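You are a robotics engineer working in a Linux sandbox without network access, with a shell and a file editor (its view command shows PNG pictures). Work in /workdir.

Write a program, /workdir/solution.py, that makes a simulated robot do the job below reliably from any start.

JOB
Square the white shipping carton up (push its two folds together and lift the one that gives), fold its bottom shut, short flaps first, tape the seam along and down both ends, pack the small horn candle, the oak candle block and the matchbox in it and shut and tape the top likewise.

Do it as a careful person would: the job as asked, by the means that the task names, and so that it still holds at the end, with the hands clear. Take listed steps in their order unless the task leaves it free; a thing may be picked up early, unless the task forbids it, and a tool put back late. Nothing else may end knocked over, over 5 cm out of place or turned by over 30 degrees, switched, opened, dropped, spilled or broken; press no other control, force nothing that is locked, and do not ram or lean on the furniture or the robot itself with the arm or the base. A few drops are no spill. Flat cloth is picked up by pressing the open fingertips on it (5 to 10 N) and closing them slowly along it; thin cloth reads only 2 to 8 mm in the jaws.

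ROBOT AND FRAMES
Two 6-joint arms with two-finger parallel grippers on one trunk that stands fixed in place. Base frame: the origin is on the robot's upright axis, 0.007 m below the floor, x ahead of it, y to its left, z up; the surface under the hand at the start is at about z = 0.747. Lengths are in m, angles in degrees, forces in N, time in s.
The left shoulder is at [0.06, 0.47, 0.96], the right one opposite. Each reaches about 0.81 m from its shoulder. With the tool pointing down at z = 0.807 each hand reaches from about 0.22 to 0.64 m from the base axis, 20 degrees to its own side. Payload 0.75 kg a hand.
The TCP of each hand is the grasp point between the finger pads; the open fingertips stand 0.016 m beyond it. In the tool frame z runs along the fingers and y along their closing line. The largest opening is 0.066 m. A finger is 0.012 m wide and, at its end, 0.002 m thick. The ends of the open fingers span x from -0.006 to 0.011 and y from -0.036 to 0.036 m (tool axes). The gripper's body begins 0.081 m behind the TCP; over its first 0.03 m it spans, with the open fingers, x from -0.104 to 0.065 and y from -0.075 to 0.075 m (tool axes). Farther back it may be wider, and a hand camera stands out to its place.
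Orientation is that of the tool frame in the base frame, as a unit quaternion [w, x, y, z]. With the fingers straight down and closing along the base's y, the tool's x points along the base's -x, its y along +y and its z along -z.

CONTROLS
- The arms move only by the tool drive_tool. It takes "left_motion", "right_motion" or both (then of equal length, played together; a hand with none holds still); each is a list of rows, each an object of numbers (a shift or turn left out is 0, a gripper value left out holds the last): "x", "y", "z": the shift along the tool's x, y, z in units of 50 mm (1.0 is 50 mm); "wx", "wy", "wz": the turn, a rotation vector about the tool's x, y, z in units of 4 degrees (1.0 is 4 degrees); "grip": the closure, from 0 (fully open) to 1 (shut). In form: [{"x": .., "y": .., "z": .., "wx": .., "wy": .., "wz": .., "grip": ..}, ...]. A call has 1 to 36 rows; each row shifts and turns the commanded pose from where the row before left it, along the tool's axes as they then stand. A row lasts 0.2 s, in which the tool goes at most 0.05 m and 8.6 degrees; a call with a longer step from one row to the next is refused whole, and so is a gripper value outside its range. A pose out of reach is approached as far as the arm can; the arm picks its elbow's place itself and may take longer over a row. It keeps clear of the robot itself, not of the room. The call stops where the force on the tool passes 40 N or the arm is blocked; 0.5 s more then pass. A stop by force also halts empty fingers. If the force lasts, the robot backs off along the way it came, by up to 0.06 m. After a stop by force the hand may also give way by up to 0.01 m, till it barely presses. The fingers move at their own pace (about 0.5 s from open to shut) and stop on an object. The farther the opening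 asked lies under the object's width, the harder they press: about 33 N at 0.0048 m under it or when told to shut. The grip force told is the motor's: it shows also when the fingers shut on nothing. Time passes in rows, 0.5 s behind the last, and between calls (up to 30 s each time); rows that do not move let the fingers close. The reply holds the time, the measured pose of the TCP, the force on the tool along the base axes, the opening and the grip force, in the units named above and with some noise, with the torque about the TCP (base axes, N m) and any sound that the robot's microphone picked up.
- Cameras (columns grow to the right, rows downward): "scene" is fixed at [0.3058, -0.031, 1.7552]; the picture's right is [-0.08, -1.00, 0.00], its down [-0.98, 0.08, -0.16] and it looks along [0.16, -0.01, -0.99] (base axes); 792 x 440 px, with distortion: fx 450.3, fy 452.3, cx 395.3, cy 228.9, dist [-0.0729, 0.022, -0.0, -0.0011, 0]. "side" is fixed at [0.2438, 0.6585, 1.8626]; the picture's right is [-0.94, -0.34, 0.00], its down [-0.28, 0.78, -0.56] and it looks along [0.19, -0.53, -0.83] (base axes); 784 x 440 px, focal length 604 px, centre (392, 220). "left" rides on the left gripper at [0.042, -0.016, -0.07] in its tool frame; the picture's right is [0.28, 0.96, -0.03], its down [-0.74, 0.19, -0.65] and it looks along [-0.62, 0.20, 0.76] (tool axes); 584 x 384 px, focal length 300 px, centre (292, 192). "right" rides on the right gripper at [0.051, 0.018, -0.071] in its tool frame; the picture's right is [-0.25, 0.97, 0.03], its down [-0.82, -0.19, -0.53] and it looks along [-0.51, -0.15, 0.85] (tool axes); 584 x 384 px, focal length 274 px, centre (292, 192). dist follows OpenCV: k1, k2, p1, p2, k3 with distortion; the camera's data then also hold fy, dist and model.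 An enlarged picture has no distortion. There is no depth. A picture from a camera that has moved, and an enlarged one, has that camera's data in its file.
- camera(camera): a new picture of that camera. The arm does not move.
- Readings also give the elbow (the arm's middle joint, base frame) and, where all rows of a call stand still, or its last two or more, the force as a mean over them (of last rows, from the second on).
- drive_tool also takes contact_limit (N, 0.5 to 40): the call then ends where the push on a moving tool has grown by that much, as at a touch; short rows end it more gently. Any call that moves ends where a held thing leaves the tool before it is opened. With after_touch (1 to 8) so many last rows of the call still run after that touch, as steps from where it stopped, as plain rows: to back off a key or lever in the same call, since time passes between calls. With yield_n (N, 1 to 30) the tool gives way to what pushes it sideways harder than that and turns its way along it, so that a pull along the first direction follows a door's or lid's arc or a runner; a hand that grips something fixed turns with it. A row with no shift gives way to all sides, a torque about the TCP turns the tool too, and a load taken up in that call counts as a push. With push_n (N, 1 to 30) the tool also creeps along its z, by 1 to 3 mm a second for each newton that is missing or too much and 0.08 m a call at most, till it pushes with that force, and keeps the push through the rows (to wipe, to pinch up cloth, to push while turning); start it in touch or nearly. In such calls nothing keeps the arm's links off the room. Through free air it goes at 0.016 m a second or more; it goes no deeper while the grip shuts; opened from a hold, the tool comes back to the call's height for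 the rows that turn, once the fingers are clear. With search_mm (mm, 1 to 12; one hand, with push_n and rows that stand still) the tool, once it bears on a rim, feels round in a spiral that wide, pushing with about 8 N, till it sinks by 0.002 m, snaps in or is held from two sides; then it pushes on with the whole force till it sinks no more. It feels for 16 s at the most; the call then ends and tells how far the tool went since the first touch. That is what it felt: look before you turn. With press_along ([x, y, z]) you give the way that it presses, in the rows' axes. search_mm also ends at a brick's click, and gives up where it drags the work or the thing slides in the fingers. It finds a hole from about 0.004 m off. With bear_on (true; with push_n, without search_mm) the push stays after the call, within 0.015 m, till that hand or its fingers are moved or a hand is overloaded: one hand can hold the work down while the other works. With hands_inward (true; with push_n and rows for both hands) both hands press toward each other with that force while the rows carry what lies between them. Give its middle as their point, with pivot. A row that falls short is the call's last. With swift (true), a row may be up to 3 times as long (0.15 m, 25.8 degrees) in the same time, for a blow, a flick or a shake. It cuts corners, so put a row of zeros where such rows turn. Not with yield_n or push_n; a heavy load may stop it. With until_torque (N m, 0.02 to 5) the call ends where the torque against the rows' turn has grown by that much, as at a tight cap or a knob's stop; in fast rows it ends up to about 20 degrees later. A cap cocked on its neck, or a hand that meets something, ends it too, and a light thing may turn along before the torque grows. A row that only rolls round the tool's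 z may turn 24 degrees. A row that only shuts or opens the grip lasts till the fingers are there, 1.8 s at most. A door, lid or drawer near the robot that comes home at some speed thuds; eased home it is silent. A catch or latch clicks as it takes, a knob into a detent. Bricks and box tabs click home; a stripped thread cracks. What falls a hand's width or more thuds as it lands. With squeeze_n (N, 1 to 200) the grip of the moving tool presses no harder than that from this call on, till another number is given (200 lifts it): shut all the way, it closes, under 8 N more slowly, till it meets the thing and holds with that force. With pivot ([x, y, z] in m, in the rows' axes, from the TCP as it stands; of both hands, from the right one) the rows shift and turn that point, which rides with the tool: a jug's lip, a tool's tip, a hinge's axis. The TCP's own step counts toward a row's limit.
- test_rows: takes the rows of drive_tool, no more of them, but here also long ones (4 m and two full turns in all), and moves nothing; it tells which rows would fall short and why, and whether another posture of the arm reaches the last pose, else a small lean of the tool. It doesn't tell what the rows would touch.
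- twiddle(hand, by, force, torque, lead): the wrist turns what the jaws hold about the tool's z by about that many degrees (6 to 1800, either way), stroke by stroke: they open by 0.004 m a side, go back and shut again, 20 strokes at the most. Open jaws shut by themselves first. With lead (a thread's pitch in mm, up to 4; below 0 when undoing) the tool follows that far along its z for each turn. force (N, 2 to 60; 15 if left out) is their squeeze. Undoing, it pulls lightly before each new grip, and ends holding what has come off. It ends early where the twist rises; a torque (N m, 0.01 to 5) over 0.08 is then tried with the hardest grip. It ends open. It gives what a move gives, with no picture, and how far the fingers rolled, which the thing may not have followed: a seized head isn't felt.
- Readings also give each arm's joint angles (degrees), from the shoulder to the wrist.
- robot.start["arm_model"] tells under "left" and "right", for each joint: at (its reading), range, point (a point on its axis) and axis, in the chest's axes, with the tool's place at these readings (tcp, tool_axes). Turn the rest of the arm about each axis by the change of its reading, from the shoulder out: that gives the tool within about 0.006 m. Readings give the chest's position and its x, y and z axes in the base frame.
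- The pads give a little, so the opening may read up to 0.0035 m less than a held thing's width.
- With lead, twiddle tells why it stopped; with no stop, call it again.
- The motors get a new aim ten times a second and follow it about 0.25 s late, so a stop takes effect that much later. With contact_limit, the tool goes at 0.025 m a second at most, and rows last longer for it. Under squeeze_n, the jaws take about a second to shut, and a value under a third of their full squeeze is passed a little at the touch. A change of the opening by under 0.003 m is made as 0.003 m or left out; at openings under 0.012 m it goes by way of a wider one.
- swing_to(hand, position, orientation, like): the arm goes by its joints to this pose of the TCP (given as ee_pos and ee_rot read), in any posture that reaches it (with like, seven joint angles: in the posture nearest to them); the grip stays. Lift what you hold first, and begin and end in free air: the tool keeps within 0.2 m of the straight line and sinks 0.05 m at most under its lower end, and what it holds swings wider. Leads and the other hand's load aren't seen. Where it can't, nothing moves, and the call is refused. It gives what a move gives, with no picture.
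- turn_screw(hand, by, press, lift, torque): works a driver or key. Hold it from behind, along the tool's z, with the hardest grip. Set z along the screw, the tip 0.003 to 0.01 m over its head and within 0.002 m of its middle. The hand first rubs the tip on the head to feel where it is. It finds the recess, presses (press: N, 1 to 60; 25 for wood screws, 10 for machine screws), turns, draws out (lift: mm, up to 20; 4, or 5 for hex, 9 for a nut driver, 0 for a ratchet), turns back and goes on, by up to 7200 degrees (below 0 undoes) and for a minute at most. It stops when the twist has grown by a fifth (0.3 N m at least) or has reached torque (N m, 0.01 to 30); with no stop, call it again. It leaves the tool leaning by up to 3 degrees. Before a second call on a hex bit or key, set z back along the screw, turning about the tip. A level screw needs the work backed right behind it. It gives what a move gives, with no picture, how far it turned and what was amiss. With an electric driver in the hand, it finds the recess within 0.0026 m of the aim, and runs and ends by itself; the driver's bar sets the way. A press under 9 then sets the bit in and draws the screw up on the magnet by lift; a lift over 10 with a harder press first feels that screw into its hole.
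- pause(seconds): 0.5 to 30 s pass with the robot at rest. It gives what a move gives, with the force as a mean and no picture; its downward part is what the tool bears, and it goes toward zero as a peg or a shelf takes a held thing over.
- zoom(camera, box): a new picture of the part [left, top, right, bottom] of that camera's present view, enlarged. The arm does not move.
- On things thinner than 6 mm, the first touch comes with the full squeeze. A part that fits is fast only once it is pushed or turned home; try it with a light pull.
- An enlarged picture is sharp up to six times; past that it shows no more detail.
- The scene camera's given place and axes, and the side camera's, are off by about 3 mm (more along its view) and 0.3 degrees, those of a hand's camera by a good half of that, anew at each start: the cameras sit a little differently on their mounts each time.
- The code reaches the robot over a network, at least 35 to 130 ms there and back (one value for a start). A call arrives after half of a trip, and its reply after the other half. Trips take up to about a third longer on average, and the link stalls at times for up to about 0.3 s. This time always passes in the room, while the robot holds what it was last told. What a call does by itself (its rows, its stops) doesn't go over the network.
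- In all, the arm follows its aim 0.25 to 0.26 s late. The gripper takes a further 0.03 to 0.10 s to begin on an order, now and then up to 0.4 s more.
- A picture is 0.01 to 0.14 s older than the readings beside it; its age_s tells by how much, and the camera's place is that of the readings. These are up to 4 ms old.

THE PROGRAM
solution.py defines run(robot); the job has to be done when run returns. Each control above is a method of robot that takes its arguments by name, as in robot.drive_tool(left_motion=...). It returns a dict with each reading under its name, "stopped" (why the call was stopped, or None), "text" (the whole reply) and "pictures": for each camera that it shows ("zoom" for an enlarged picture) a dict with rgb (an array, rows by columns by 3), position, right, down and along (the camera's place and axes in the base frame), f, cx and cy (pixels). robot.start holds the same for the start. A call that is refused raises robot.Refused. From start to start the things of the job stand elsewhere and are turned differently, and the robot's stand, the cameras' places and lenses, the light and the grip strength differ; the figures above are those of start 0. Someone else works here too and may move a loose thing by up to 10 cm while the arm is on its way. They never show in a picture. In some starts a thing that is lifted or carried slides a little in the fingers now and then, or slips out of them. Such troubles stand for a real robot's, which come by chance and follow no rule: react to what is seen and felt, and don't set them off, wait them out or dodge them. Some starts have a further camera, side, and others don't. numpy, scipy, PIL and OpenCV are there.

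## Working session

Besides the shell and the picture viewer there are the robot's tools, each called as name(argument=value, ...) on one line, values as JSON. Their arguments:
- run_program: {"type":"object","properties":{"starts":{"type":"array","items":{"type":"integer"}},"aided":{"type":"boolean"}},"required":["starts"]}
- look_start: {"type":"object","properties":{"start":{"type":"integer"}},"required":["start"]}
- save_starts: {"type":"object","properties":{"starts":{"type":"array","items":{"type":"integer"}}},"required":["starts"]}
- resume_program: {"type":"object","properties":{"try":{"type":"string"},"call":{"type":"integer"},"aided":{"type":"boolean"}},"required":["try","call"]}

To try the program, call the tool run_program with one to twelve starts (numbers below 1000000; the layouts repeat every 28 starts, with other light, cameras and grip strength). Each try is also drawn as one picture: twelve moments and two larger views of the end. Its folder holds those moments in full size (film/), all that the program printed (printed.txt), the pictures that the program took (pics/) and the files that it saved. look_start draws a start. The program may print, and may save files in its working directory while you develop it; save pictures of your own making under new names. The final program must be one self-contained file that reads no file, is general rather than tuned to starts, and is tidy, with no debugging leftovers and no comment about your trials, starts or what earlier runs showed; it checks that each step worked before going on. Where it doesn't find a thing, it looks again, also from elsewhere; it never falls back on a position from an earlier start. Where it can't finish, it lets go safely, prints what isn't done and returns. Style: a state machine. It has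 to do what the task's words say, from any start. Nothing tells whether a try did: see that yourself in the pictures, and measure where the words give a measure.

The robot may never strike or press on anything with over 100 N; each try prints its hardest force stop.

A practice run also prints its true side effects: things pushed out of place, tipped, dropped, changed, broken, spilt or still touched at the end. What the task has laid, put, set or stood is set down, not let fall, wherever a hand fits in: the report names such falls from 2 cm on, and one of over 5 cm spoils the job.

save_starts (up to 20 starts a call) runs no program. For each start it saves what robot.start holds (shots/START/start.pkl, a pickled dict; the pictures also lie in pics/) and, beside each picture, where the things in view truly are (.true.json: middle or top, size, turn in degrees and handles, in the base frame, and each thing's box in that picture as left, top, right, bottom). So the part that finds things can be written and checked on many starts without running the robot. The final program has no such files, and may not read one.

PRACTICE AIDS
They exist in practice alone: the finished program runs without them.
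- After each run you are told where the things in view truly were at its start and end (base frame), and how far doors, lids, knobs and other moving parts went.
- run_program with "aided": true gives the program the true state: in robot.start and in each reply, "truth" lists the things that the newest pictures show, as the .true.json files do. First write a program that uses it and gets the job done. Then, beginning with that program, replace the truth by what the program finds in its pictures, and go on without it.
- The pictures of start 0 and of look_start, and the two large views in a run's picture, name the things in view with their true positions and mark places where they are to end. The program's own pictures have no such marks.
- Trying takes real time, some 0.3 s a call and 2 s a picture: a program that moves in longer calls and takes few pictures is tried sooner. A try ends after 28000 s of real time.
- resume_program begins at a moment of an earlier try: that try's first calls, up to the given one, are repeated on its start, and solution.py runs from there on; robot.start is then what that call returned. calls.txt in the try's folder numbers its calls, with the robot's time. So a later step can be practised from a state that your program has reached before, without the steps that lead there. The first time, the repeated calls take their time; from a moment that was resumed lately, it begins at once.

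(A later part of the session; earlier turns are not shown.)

```bash
cd /workdir && ls && cat src/00_head.py src/10_motion.py
```

```text
__pycache__
exp
pics
runs
shots
solution.py
src
start0
tools
v
"""Sets a shipping carton up, tapes its bottom, packs it and tapes its top."""
import itertools
from collections import namedtuple

import cv2
import numpy as np
from scipy.ndimage import map_coordinates
from scipy.optimize import least_squares
from scipy.spatial.transform import Rotation

X, Y, Z = np.eye(3)
ZERO = np.zeros(3)


class Trouble(Exception):
    """A step did not work."""


# ---------------------------------------------------------------- geometry

def vec(*values):
    return np.array(values, float)


def norm(v):
    return float(np.sqrt(np.dot(v, v)))


def unit(v):
    return v / norm(v)


def cos(degrees):
    return np.cos(np.radians(degrees))


def sin(degrees):
    return np.sin(np.radians(degrees))


def cross(a, b):
    return vec(a[1] * b[2] - a[2] * b[1], a[2] * b[0] - a[0] * b[2], a[0] * b[1] - a[1] * b[0])


def heading(degrees):
    return vec(cos(degrees), sin(degrees), 0)


def bearing(v):
    return float(np.degrees(np.arctan2(v[1], v[0])))


def wrap(degrees, period=360):
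    return (degrees + period / 2) % period - period / 2


def exp_rot(v):
    return cv2.Rodrigues(np.asarray(v, float))[0]


def log_rot(R):
    return Rotation.from_matrix(R).as_rotvec()


def turn(axis, degrees):
    return exp_rot(unit(axis) * np.radians(degrees))


def angle_between(R1, R2):
    return float(np.degrees(np.arccos(np.clip((np.sum(R1 * R2) - 1) / 2, -1, 1))))


def frame(z, x=None, y=None):
    """Axes with the given z, and x or y as near as can be to the given one."""
    z = unit(z)
    x = unit(cross(y, z)) if x is None else unit(x - z * (x @ z))
    return np.column_stack([x, cross(z, x), z])


# ---------------------------------------------------------------- the arms

UPPER_ARM, FOREARM, HAND_LENGTH, ELBOW_CRANK = 0.3059, 0.3, 0.1997, np.radians(11.25)
JOINT_LIMITS = np.radians([[-170, 170], [-100, 67], [22, 174], [-170, 170], [-101, 122], [-171, 171]])
STIFFNESS = vec(82, 230, 280, 55, 120, 35)                     # N m per radian
SAG = np.radians([0, 0.16, 0.145, 0.7, 0.45, 0])               # per N m of the arm's weight
DEAD_BAND = np.radians([0.21, 0.56, 0.35, 0.07, 0.04, 0.22])   # what friction holds back
TIP = vec(0, 0, 0.016)

# A pose of the TCP, with the jaws' opening and the force to press with at the point `at`.
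Way = namedtuple('Way', 'p R opening force at', defaults=(None, ZERO, TIP))


def placed(point, R, opening=None, force=ZERO, at=TIP):
    """The way point that brings the point `at` of the tool to `point`."""
    return Way(point - R @ at, R, opening, force, at)


def rot_y(a):
    c, s = np.cos(a), np.sin(a)
    return np.array([[c, 0, s], [0, 1, 0], [-s, 0, c]])


def rot_z(a):
    c, s = np.cos(a), np.sin(a)
    return np.array([[c, -s, 0], [s, c, 0], [0, 0, 1]])


def hand_balls(opening):
    """Balls (x, y, z, radius in the tool frame) that fill the gripper."""
    finger = [(5, 1, 12, 5), (4, 4, 1, 8), (-4, 7, -14, 9), (8, 7, -14, 9), (-12, 10, -30, 11), (9, 10, -30, 11),
              (-19, 12, -45, 12), (15, 12, -45, 12), (-12, 14, -62, 12), (8, 14, -62, 12)]
    balls = [(x, side * (y + 500 * opening), z, r) for x, y, z, r in finger for side in (-1, 1)]
    balls += [(x, y, -85, 15) for x in (-12, 4) for y in (-63, -42, 42, 63)]
    balls += [(x, y, -85, 15) for x in (-22, 15) for y in (-20, 0, 20)]
    balls += [(x, y, z, 18) for x, z in ((-78, -118), (-97, -110)) for y in (-11, 11)]
    balls += [(-55, 0, -120, 15), (53, -16, -80, 14), (53, 16, -80, 14), (-10, 0, -115, 32), (0, 0, -155, 36),
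              (0, 0, -200, 40)]
    return np.array(balls) / 1000


class Arm:
    """Kinematics of one arm, as its motors read it and as the cameras find it."""

    def __init__(self, name):
        self.name = name
        self.sign = -1 if name == 'left' else 1
        self.shoulder = vec(0.06, -0.47 * self.sign, 0.96)
        self.offsets = np.zeros(6)
        self.shift = np.zeros(3)
        self.lean = turn(Y, 0.5)
        self.dead_band = DEAD_BAND.copy()
        self.bias = np.zeros(6)
        self.direction = np.zeros(6)
        self.load = None
        self.held = np.zeros((0, 4))
        self.read = self.q = self.command = self.way = None
        self.width = self.squeeze = 0.0
        self.force = ZERO

    def chain(self, q):
        """TCP, tool axes, joint points and joint axes of the ideal arm."""
        s = self.sign
        base = rot_z(s * q[0])
        elbow = self.shoulder + base @ rot_y(q[1] + ELBOW_CRANK)[:, 2] * UPPER_ARM
        fore = base @ rot_y(q[1] + q[2])
        wrist = elbow + fore[:, 2] * FOREARM
        rolled = fore @ rot_z(s * q[3])
        R = rolled @ rot_y(q[4]) @ rot_z(s * q[5])
        points = np.array([self.shoulder, self.shoulder, elbow, wrist, wrist, wrist])
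        axes = np.array([Z * s, base[:, 1], base[:, 1], fore[:, 2] * s, rolled[:, 1], R[:, 2] * s])
        return wrist + R[:, 2] * HAND_LENGTH, R, points, axes

    def true_pose(self, q):
        p, R = self.chain(q + self.offsets)[:2]
        return self.shoulder + self.shift + self.lean @ (p - self.shoulder), self.lean @ R

    def pose(self):
        return self.true_pose(self.read)

    def point(self, at=TIP):
        p, R = self.pose()
        return p + R @ at

    def solve(self, p, R, near=None):
        """Joint readings for a true pose, or None where it is out of reach."""
        s = self.sign
        R = self.lean.T @ R
        w = self.lean.T @ (p - self.shoulder - self.shift) - R[:, 2] * HAND_LENGTH
        d = norm(w)
        if not 0.1 < d < UPPER_ARM + FOREARM:
            return None
        waist = np.arctan2(w[1], w[0])
        lift = (np.arctan2(np.hypot(w[0], w[1]), w[2]) - ELBOW_CRANK
                - np.arccos((UPPER_ARM ** 2 + d * d - FOREARM ** 2) / (2 * UPPER_ARM * d)))
        bend = np.pi + ELBOW_CRANK - np.arccos(
            (UPPER_ARM ** 2 + FOREARM ** 2 - d * d) / (2 * UPPER_ARM * FOREARM))
        M = (rot_z(waist) @ rot_y(lift + bend)).T @ R
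        roll, spin = np.arctan2(M[1, 2], M[0, 2]), np.arctan2(M[2, 1], -M[2, 0])
        pitch = np.arccos(np.clip(M[2, 2], -1, 1))
        both = [vec(s * waist, lift, bend, s * roll, pitch, s * spin),
                vec(s * waist, lift, bend, s * (roll - np.pi * np.sign(roll)), -pitch,
                    s * (spin - np.pi * np.sign(spin)))]
        if near is None:
            q = both[int(abs(roll) > np.radians(125))]
        else:
            q = min(both, key=lambda c: abs(c[3] - near[3]) + abs(c[4] - near[4]))
        q = q - self.offsets
        return q if np.all(q > JOINT_LIMITS[:, 0]) and np.all(q < JOINT_LIMITS[:, 1]) else None

    def balls(self, q, opening=None):
        """Balls that fill the arm, and last what it holds, in the base frame."""
        p, R, points, _ = self.chain(q + self.offsets)
        local = np.vstack([hand_balls(self.width if opening is None else opening), self.held])
        t = np.linspace(0.15, 1, 7)[:, None]
        links = np.vstack([points[0] * (1 - t) + points[2] * t, points[3] * (1 - t) + points[2] * t])
        centres = (np.vstack([links, p + local[:, :3] @ R.T]) - self.shoulder) @ self.lean.T
        return centres + self.shoulder + self.shift, np.r_[np.full(14, 0.04), local[:, 3]]

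    def give(self, q, force, at):
        """How far the soft joints lag behind their command under weight and force."""
        p, R, points, axes = self.chain(q)

        def torque(point, f):
            return np.sum(axes * np.cross(point - points, f), axis=1)

        elbow, wrist = points[2], points[3]
        weight = (torque(self.shoulder * 0.35 + elbow * 0.65, -7.85 * Z) * vec(1, 1, 0, 0, 0, 0)
                  + torque(elbow * 0.4 + wrist * 0.6, -6.87 * Z) * vec(1, 1, 1, 0, 0, 0)
                  + torque(wrist + R @ vec(-0.01, 0, 0.085), -7.85 * Z))
        outer = torque(p + R @ at, -force)
        if self.load is not None:
            outer += torque(p + R @ self.load[1], -Z * self.load[0])
        return SAG * weight + outer / STIFFNESS

    def aim(self, q, force, at):
        """The pose to command so that the joints come to rest at q."""
        self.direction = np.clip(self.direction + (q - self.q) / np.radians(0.12), -1, 1)
        self.q = q
        return self.chain(q - self.give(q, force, at) - self.bias + self.dead_band * self.direction)[:2]

    def take(self, reply):
        self.read = np.radians(np.delete(reply[self.name + '_joint angles'], 2))
        w, x, y, z = reply[self.name + '_ee_rot']
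        self.read_pose = vec(*reply[self.name + '_ee_pos']), Rotation.from_quat([x, y, z, w]).as_matrix()
        p, R, points, axes = self.chain(self.read)
        jacobian = np.cross(axes, p - points).T
        self.read = self.read + jacobian.T @ np.linalg.solve(
            jacobian @ jacobian.T + 0.01 * np.eye(3), self.read_pose[0] - p)
        self.width = reply[self.name + '_width']
        self.squeeze = reply[self.name + '_gripper_force']
        self.force = vec(*reply[self.name + '_ft_force'])

    def stand(self):
        """Plan on from where the arm really is."""
        self.q = self.read
        self.way = Way(*self.pose())

    def shifted(self, step=ZERO, opening=None, force=ZERO):
        return Way(self.way.p + step, self.way.R, opening, force, self.way.at)


def blend(a, b, t):
    """The way point at the fraction t from a to b; b's point `at` goes straight."""
    R = a.R @ exp_rot(log_rot(a.R.T @ b.R) * t)
    point = (a.p + a.R @ b.at) * (1 - t) + (b.p + b.R @ b.at) * t
    return placed(point, R, b.opening, a.force * (1 - t) + b.force * t, b.at)


def closure(opening):
    return float(np.clip(1 - opening / 0.066, 0, 1))


class Body:
    """Turns way points into rows and plays them."""

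    def __init__(self, robot):
        self.robot = robot
        self.left, self.right = self.arms = Arm('left'), Arm('right')
        self.take(robot.start if 'left_ee_pos' in robot.start else robot.pause(seconds=0.5))
        for arm in self.arms:
            arm.stand()

    def take(self, reply):
        self.reply = reply
        if 'left_ee_pos' in reply:
            for arm in self.arms:
                arm.take(reply)
        return reply

    def anchor(self, arm):
        """Gives the arm a commanded pose that is known exactly."""
        arm.stand()
        p, R = arm.aim(arm.q, ZERO, TIP)
        x, y, z, w = Rotation.from_matrix(R).as_quat()
        self.take(self.robot.swing_to(
            hand=arm.name, position=p.tolist(), orientation=[float(v) for v in (w, x, y, z)],
            like=np.insert(np.degrees(arm.read), 2, 0).tolist()))
        arm.command = p, R

    def move(self, ways, speed=0.14, spin=30, rest=0, **options):
        """Takes the arms in `ways` through their way points, in step with each other."""
        ways = {arm: w if isinstance(w, list) else [w] for arm, w in ways.items()}
        steps = {arm: [(arm.q, arm.way)] for arm in ways}
        for i in range(max(map(len, ways.values()))):
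            legs = {arm: (steps[arm][-1][1], w[min(i, len(w) - 1)]) for arm, w in ways.items()}
            seconds = max(max(norm(b.p - a.p) / speed, norm(b.p - a.p + (b.R - a.R) @ b.at) / speed,
                              angle_between(a.R, b.R) / spin, norm(b.force - a.force) / 20)
                          for a, b in legs.values())
            count = max(1, int(np.ceil(seconds / 0.2 - 0.05)))
            for arm, (a, b) in legs.items():
                for k in range(count):
                    way = blend(a, b, (k + 1) / count)
                    q = arm.solve(way.p, way.R, steps[arm][-1][0])
                    if q is None or np.abs(q - steps[arm][-1][0]).max() > 1.6:
                        raise Trouble('the %s hand cannot reach %s' % (arm.name, np.round(way.p, 3)))
                    steps[arm].append((q, way))
        return self.play({arm: s[1:] + s[-1:] * rest for arm, s in steps.items()}, **options)

    def sweep(self, paths, opening=None):
        """Takes the arms in `paths` through lists of joint postures."""
        steps = {}
        for arm, path in paths.items():
            steps[arm], last = [], arm.true_pose(arm.q)
            for a, b in zip([arm.q] + path, path):
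                count = int(np.degrees(np.abs(b - a).max()) * 2) + 1
                for k in range(1, count + 1):
                    q = a + (b - a) * k / count
                    p, R = arm.true_pose(q)
                    before = steps[arm][-1][0] if steps[arm] else arm.q
                    if (k == count or norm(p - last[0]) > 0.03 or angle_between(R, last[1]) > 6.3
                            or np.abs(q - before).max() > np.radians(9)):
                        steps[arm].append((q, Way(p, R, opening)))
                        last = p, R
        count = max(map(len, steps.values()))
        return self.play({arm: s + s[-1:] * (count - len(s)) for arm, s in steps.items()})

    def play(self, steps, **options):
        """Plays (posture, way point) steps; False if the robot stopped on the way."""
        rows = {arm: [] for arm in steps}
        for i in range(len(next(iter(steps.values())))):
            aims = {arm: arm.aim(s[i][0], s[i][1].force, s[i][1].at) for arm, s in steps.items()}
            parts = 1 + int(max(max(norm(p - arm.command[0]) / 0.049, angle_between(R, arm.command[1]) / 8.5)
                                for arm, (p, R) in aims.items()))
            for arm, (p, R) in aims.items():
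                p0, R0 = arm.command
                spin = log_rot(R0.T @ R) / parts
                arm.command, arm.way = (p, R), steps[arm][i][1]
                for k in range(parts):
                    shift = (R0 @ exp_rot(spin * k)).T @ (p - p0) / parts
                    values = np.r_[shift / 0.05, np.degrees(spin) / 4].tolist()
                    row = dict(zip(('x', 'y', 'z', 'wx', 'wy', 'wz'), values))
                    if arm.way.opening is not None:
                        row['grip'] = closure(arm.way.opening)
                    rows[arm].append(row)
        total = len(next(iter(rows.values())))
        for first in range(0, total, 36):
            motions = {arm.name + '_motion': r[first:first + 36] for arm, r in rows.items()}
            reply = self.take(self.robot.drive_tool(**motions, **options))
            if reply['stopped'] or 'out of reach' in reply['text']:
                self.stopped = reply['stopped'] or 'out of reach'
                for arm in self.arms:
                    self.anchor(arm)
                return False
        return True

    def settle(self, *arms, within=0.0015):
        """Takes out what the free arms still lie off their way points."""
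        for _ in range(2):
            off = [arm for arm in arms if norm(arm.point(arm.way.at) - arm.way.p - arm.way.R @ arm.way.at) > within]
            if not off:
                return
            for arm in off:
                error = np.clip(arm.read - arm.q, -0.02, 0.02)
                arm.bias = np.clip(arm.bias + 0.8 * error, -0.02, 0.02)
            self.move({arm: arm.way for arm in off})

    def jaws(self, arm, opening, **options):
        return self.move({arm: arm.way._replace(opening=opening)}, rest=1, **options)
```

```bash
cd /workdir && cat exp/dev.py && cat tools/x.sh tools/last.sh && cat exp/f8.py exp/f9.py exp/f7.py
```

```text
import pickle, json, builtins, glob, copy, time
np.set_printoptions(precision=4, suppress=True, linewidth=220)
def print(*a):
    with open('log.txt','a') as f: builtins.print(*a,file=f)
CAL={16:dict(left=([-.9,-.2,-.6,2.5,-.2,-1.9],[-3.1,2.2,.1],[-.1,.5]),right=([-.4,-.8,.6,1,-.3,-.4],[2.4,-.1,1.3],[.1,.5])),
     11:dict(left=([.4,-.3,0,-1.4,.1,.3],[.2,-.3,.6],[.2,.3]),right=([.4,-.6,0,-1.3,-.6,-.3],[-1.6,1.5,.6],[-.2,.7]))}
def loadall(f):
    o=[]
    with open(f,'rb') as f:
        while 1:
            try: o.append(pickle.load(f))
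            except EOFError: return o
class Dev(Body):
    def __init__(s,robot,layout=None,resume=None):
        s.things={}; s.cams={}; s.clock=0; s.mem={}
        Body.__init__(s,robot)
        if resume:
            L=[e for f in glob.glob(f'/workdir/runs/{resume}*/state.pkl') for e in loadall(f) if e[0]<=s.clock+.05]
            for a,d in zip(s.arms,L[-1][1]): a.__dict__.update(d); a.way=Way(*a.way); a.take(s.reply)
            s.mem=L[-1][2]; s.things=L[-1][3]; s.pic('scene'); s.save()
        else:
            for a in s.arms:
                if layout is not None:
                    o,t,r=CAL[layout][a.name]; a.offsets=np.radians(o); a.shift=vec(*t)/1e3; a.lean=exp_rot(np.radians([*r,0]))
                s.anchor(a)
    def take(s,r):
        for t in r.get('truth') or []: s.things[t['name'].replace('white shipping carton','').strip() or 'c']=dict(t,at=r.get('clock',s.clock))
        s.clock=r.get('clock',s.clock)
        if r.get('stopped'): print('STOPPED',s.clock,r['stopped'])
        ex=[l for l in r['text'].split('\n') if not l.startswith(('left_','right_','chest','clock','stop','taken')) and 'joints allow' not in l and 'cx and cy' not in l]
        if ex: print('  !',s.clock,' | '.join(ex))
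        return Body.take(s,r)
    def save(s):
        with open('state.pkl','ab') as f: pickle.dump((s.clock,[dict(a.__dict__,way=tuple(a.way)) for a in s.arms],s.mem,s.things),f)
    def play(s,steps,**o):
        r=Body.play(s,steps,**o); s.save(); return r
    def show(s,tag=''):
        o=f"[{tag}] t={s.clock}"
        for a in s.arms:
            p,R=a.pose()
            o+=f" {a.name[0].upper()} e={np.round((p-a.way.p)*1e3).astype(int)} r={angle_between(R,a.way.R):.1f} F={np.round(a.force).astype(int)} w={a.width*1e3:.0f}"
        c=s.things.get('c'); o+=f" | c={c['centre']} {c['yaw']:.0f} {c['tilt']} "
        for n,t in sorted(s.things.items()):
            if 'now' in t and n not in('back wall',) and not(n=='right wall' and s.things.get('left wall',t)['at']>=t['at'] and 'left wall' in s.things) and abs(t['now'])>.9: o+=''.join(w[0] for w in n.split())+f"={t['now']:.0f}"+('?' if t['at']<s.clock else '')+' '
        print(o)
    def pic(s,cam):
        c=s.take(s.robot.camera(camera=cam))['pictures'][cam]; s.cams[cam]=c; return c
    def zoom(s,cam,p,half=0.25):
        if cam not in s.cams or cam in('left','right'): s.cams[cam]=s.robot.start['pictures'][cam] if cam in s.robot.start.get('pictures',{}) and cam in('scene','side') else s.pic(cam)
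        c=s.cams[cam]; d=p-c['position']; z=d@c['along']; u=c['cx']+c['f']*(d@c['right'])/z; v=c['cy']+c['f']*(d@c['down'])/z
        H,Wd=c['rgb'].shape[:2]; w=min(half*c['f']/z,Wd/2); h=min(w*H/Wd,H/2)
        u=np.clip(u,w,Wd-w); v=np.clip(v,h,H-h)
        return s.take(s.robot.zoom(camera=cam,box=[int(u-w),int(v-h),int(u+w),int(v+h)]))['pictures']['zoom']
    def wait(s,t): s.take(s.robot.pause(seconds=t))
    def to(s,ways,opening=None):
        P={}
        for a,w in ways.items():
            P[a]=[a.solve(x.p,x.R) for x in (w if isinstance(w,list) else [w])]
            if any(q is None for q in P[a]): raise Trouble(f'to {a.name} {w}')
        return s.sweep(P,opening)
    def cframe(s):
        """hinge A mid point (table level), u, a ; carton lying on its front wall"""
        c=s.things['c']; u=heading(c['yaw']); return vec(*c['centre'])-Z*.002-u*.11,u,cross(Z,u)
def run(robot):
    import traceback
    try: main(robot)
    except Exception: print(traceback.format_exc()[-900:])
M=vec(.004,0,0)
def tube(b,cam='scene'):
    """standing tube: centre, u (left->right along long walls), wall angle, up sign"""
    if cam: b.pic(cam)
    T=b.things; cen=lambda n: vec(*T[n]['centre']); ok=lambda n: n in T and T[n]['at']>=b.clock-.01
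    u=heading(T['c']['yaw'])
    th=[180-T[n]['now'] if n=='back wall' else T[n]['now'] for n in('back wall','left wall','right wall') if ok(n)][0]
    c=[(cen(p)+cen(q))/2 for p,q in(('c','back wall'),('left wall','right wall')) if ok(p) and ok(q)][0]
    return c,u,th
def gunframe(b,cam='scene'):
    if cam: b.pic(cam)
    g=b.things['red tape gun']; G=vec(*g['centre']); e1=heading(g['yaw']); return G,e1,cross(e1,Z)
def gs(b):
    g=b.things['red tape gun']; return f"gun {g['centre']} yaw {g['yaw']} tilt {g['tilt']} h {g['handles'][0]}"+('' if g['at']>=b.clock else ' OLD')

def gap(A,B): return (np.linalg.norm(A[0][:,None]-B[0][None],axis=2)-A[1][:,None]-B[1][None]).min()
def platgap(A):
    d=A[0][7:][:,[0,2]]-[.168,.828]; return (np.linalg.norm(np.maximum(d,0),axis=1)+np.minimum(d.max(1),0)-A[1][7:]).min()
import os
if os.environ.get('DRY'):
    print=builtins.print; Real=Dev
    class Dev(Real):
        def __init__(s,robot,layout=None,resume=None):
            s.left,s.right=s.arms=Arm('left'),Arm('right'); s.worst=[9,9,9,9]
            L=[e for f in glob.glob(f'/workdir/runs/{resume or "025"}*/state.pkl') for e in loadall(f) if e[0]<=float(os.environ['DRY'])]
            for a,d in zip(s.arms,L[-1][1]): a.__dict__.update(d); a.way=Way(*a.way)
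            s.mem=L[-1][2]; s.things=L[-1][3]; s.clock=-1; s.reply={'text':''}
            s.things.setdefault('red tape gun',dict(centre=[.469,-.413,.777],yaw=24.,tilt=0,handles=[[0,0,0]],at=0))
        def play(s,steps,**o):
            for i in range(len(next(iter(steps.values())))):
                for a,st in steps.items():
                    a.q,a.way=st[i]; a.read=a.q
                    if a.way.opening is not None: a.width=a.way.opening
                B=[a.balls(a.q) for a in s.arms]
                s.worst=np.minimum(s.worst,[gap(*B),min(map(platgap,B)),min((c[:,2]-r).min() for c,r in B)-.747,min(np.degrees(np.minimum(a.q-JOINT_LIMITS[:,0],JOINT_LIMITS[:,1]-a.q)).min() for a in steps)/1e3])
            return True
        def show(s,tag=''):
            if os.environ.get('V') or min(s.worst[:2])<.012 or s.worst[3]<.006: print(f'[{tag}] arm/plat/table/limit',np.round(np.array(s.worst)*1e3),*[np.degrees(a.q).round() for a in s.arms])
            s.worst=[9,9,9,9]
        def pic(s,*a,**k): pass
        zoom=wait=settle=save=pic
#!/bin/bash
# x.sh exp/fN.py [robot time of the resumed state]: build solution.py and dry-run it (prints only tight clearances; V=1 all)
cd /workdir; cat src/00_head.py src/10_motion.py exp/dev.py $1 > solution.py; cd /tmp; DRY=${2:-99999} python3 -c "
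import runpy; runpy.run_path('/workdir/solution.py')['run'](None)" | tail -${N:-25} | cut -c1-200
#!/bin/bash
# montage of the last N program pictures in a run: last.sh [cols] [scale] [N] [run]
cd /workdir; R=${4:-$(ls -d runs/* | tail -1)}; F=$(ls $R/pics/*.png | grep -v '/000_' | tail -${3:-6}); echo $R $(echo $F | wc -w) pics
rm -f v/a.jpg; [ -n "$F" ] && python3 tools/mont.py v/a.jpg ${1:-3} ${2:-0.7} $F; cat $R/log.txt 2>/dev/null | cut -c1-240; tail -1 $R/calls.txt
def main(robot):
    b=Dev(robot,resume='022'); L,Rr=b.arms; L.bias*=0; Rr.bias*=0; b.show('start')
    c,u,th=tube(b); a=cross(Z,u); T=vec(.005,0,.016)
    def ways(f,r=.06,up=0,out=0,F=0):
        W={}
        for h in b.arms:
            o=a*h.sign; H=c+o*.075+Z*.0505+u*h.sign*(np.interp(f,[0,25,60,90],[-.01,0,0.002,.008])+out); d=Z*cos(f)-o*sin(f); n=o*cos(f)+Z*sin(f)
            W[h]=placed(H+d*r+n*.004+o*.006*cos(f)+Z*up,frame(-Z*cos(43)-u*h.sign*sin(43),x=-a),0,at=T,force=-n*F)
        return W
    def seq(fs,**k): return {h:[ways(f,**k)[h] for f in fs] for h in b.arms}
    b.move(ways(-15,up=.05,out=.03)); b.move(ways(-15)); b.pic('scene'); b.show('pre')
    b.move(ways(-3),speed=.04); b.show('touch')
    for f in(10,20,30,45,60,75,90): 
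        b.move(seq([f-5,f],F=5),speed=.05); b.show(f'f{f}')
        if f in(30,90): b.zoom('scene',c,.25)
    b.wait(15)
    b.move(seq([70,50,30],out=.005),speed=.05); b.show('rel')
    b.move(ways(30,up=.05,out=.1)); b.zoom('scene',c,.25); b.show('end')
def main(robot):
    b=Dev(robot,resume='020'); L,Rr=b.arms; L.bias*=0; Rr.bias*=0; b.show('start')
    c,u,th=tube(b); a=cross(Z,u); T=vec(.004,0,.016)
    def ways(f,r=.035,up=0,F=0):
        W={}
        for h in b.arms:
            o=u*h.sign; H=c+o*.11+Z*.0465+a*.008; d=Z*cos(f)-o*sin(f); n=o*cos(f)+Z*sin(f)
            W[h]=placed(H+d*r+n*.005+Z*up,frame(-Z-o*sin(8)+a*sin(8),x=-a),0,at=T,force=-n*F)
        return W
    def seq(fs,**k): return {h:[ways(f,**k)[h] for f in fs] for h in b.arms}
    b.move(ways(30,up=.03)); b.move(ways(30)); b.pic('scene')
    for g,hold in((115,0),(130,0),(145,0),(145,20)):
        b.move(seq([70,90,110,g],F=7),speed=.05); b.show(f'f{g}')
        if hold: b.zoom('scene',c,.25); b.wait(hold); b.show('held')
        b.move(seq([100,70,45]),speed=.05); b.show('rel')
    b.move(ways(30,up=.08)); b.wait(10); b.zoom('scene',c,.25); b.show('end')
def main(robot):
    b=Dev(robot,resume='019'); L,Rr=b.arms; L.bias*=0; Rr.bias*=0; b.show('start')
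    c,u,th=tube(b); a=cross(Z,u); T=vec(.004,0,.016)
    def ways(f,r=.055,up=0):
        W={}
        for h in b.arms:
            o=u*h.sign; H=c+o*.11+Z*.0465; d=Z*cos(f)-o*sin(f); n=o*cos(f)+Z*sin(f)
            W[h]=placed(H+d*r+n*.005+Z*up,frame(-Z*cos(28)-o*sin(28),x=-a),0,at=T)
        return W
    def seq(fs,**k): return {h:[ways(f,**k)[h] for f in fs] for h in b.arms}
    b.move(ways(-15,up=.05)); b.move(ways(-15)); b.settle(L,Rr); b.pic('scene')
    for f in(10,30,60,90): b.move(seq([f-10,f]),speed=.05); b.show(f'f{f}')
    b.zoom('scene',c,.25)
    b.move(seq([70,50,30,10]),speed=.05); b.show('rel'); b.wait(5); b.show('5s')
    b.move(seq([30,50,70,90]),speed=.05); b.wait(20); b.show('held')
    b.move(seq([70,50,30,10]),speed=.05); b.show('rel')
    b.move(seq([30,50,70,90,110],r=.04),speed=.05); b.show('110')
    b.move(seq([70,50,30]),speed=.05); b.show('rel')
    b.move(seq([30,50,70,90,110,125],r=.03),speed=.05); b.show('125'); b.zoom('scene',c,.25)
    b.move(seq([70,50,30]),speed=.05); b.show('rel')
    b.move(ways(30,up=.08)); b.zoom('scene',c,.25); b.zoom('side',c,.25); b.show('end')
```

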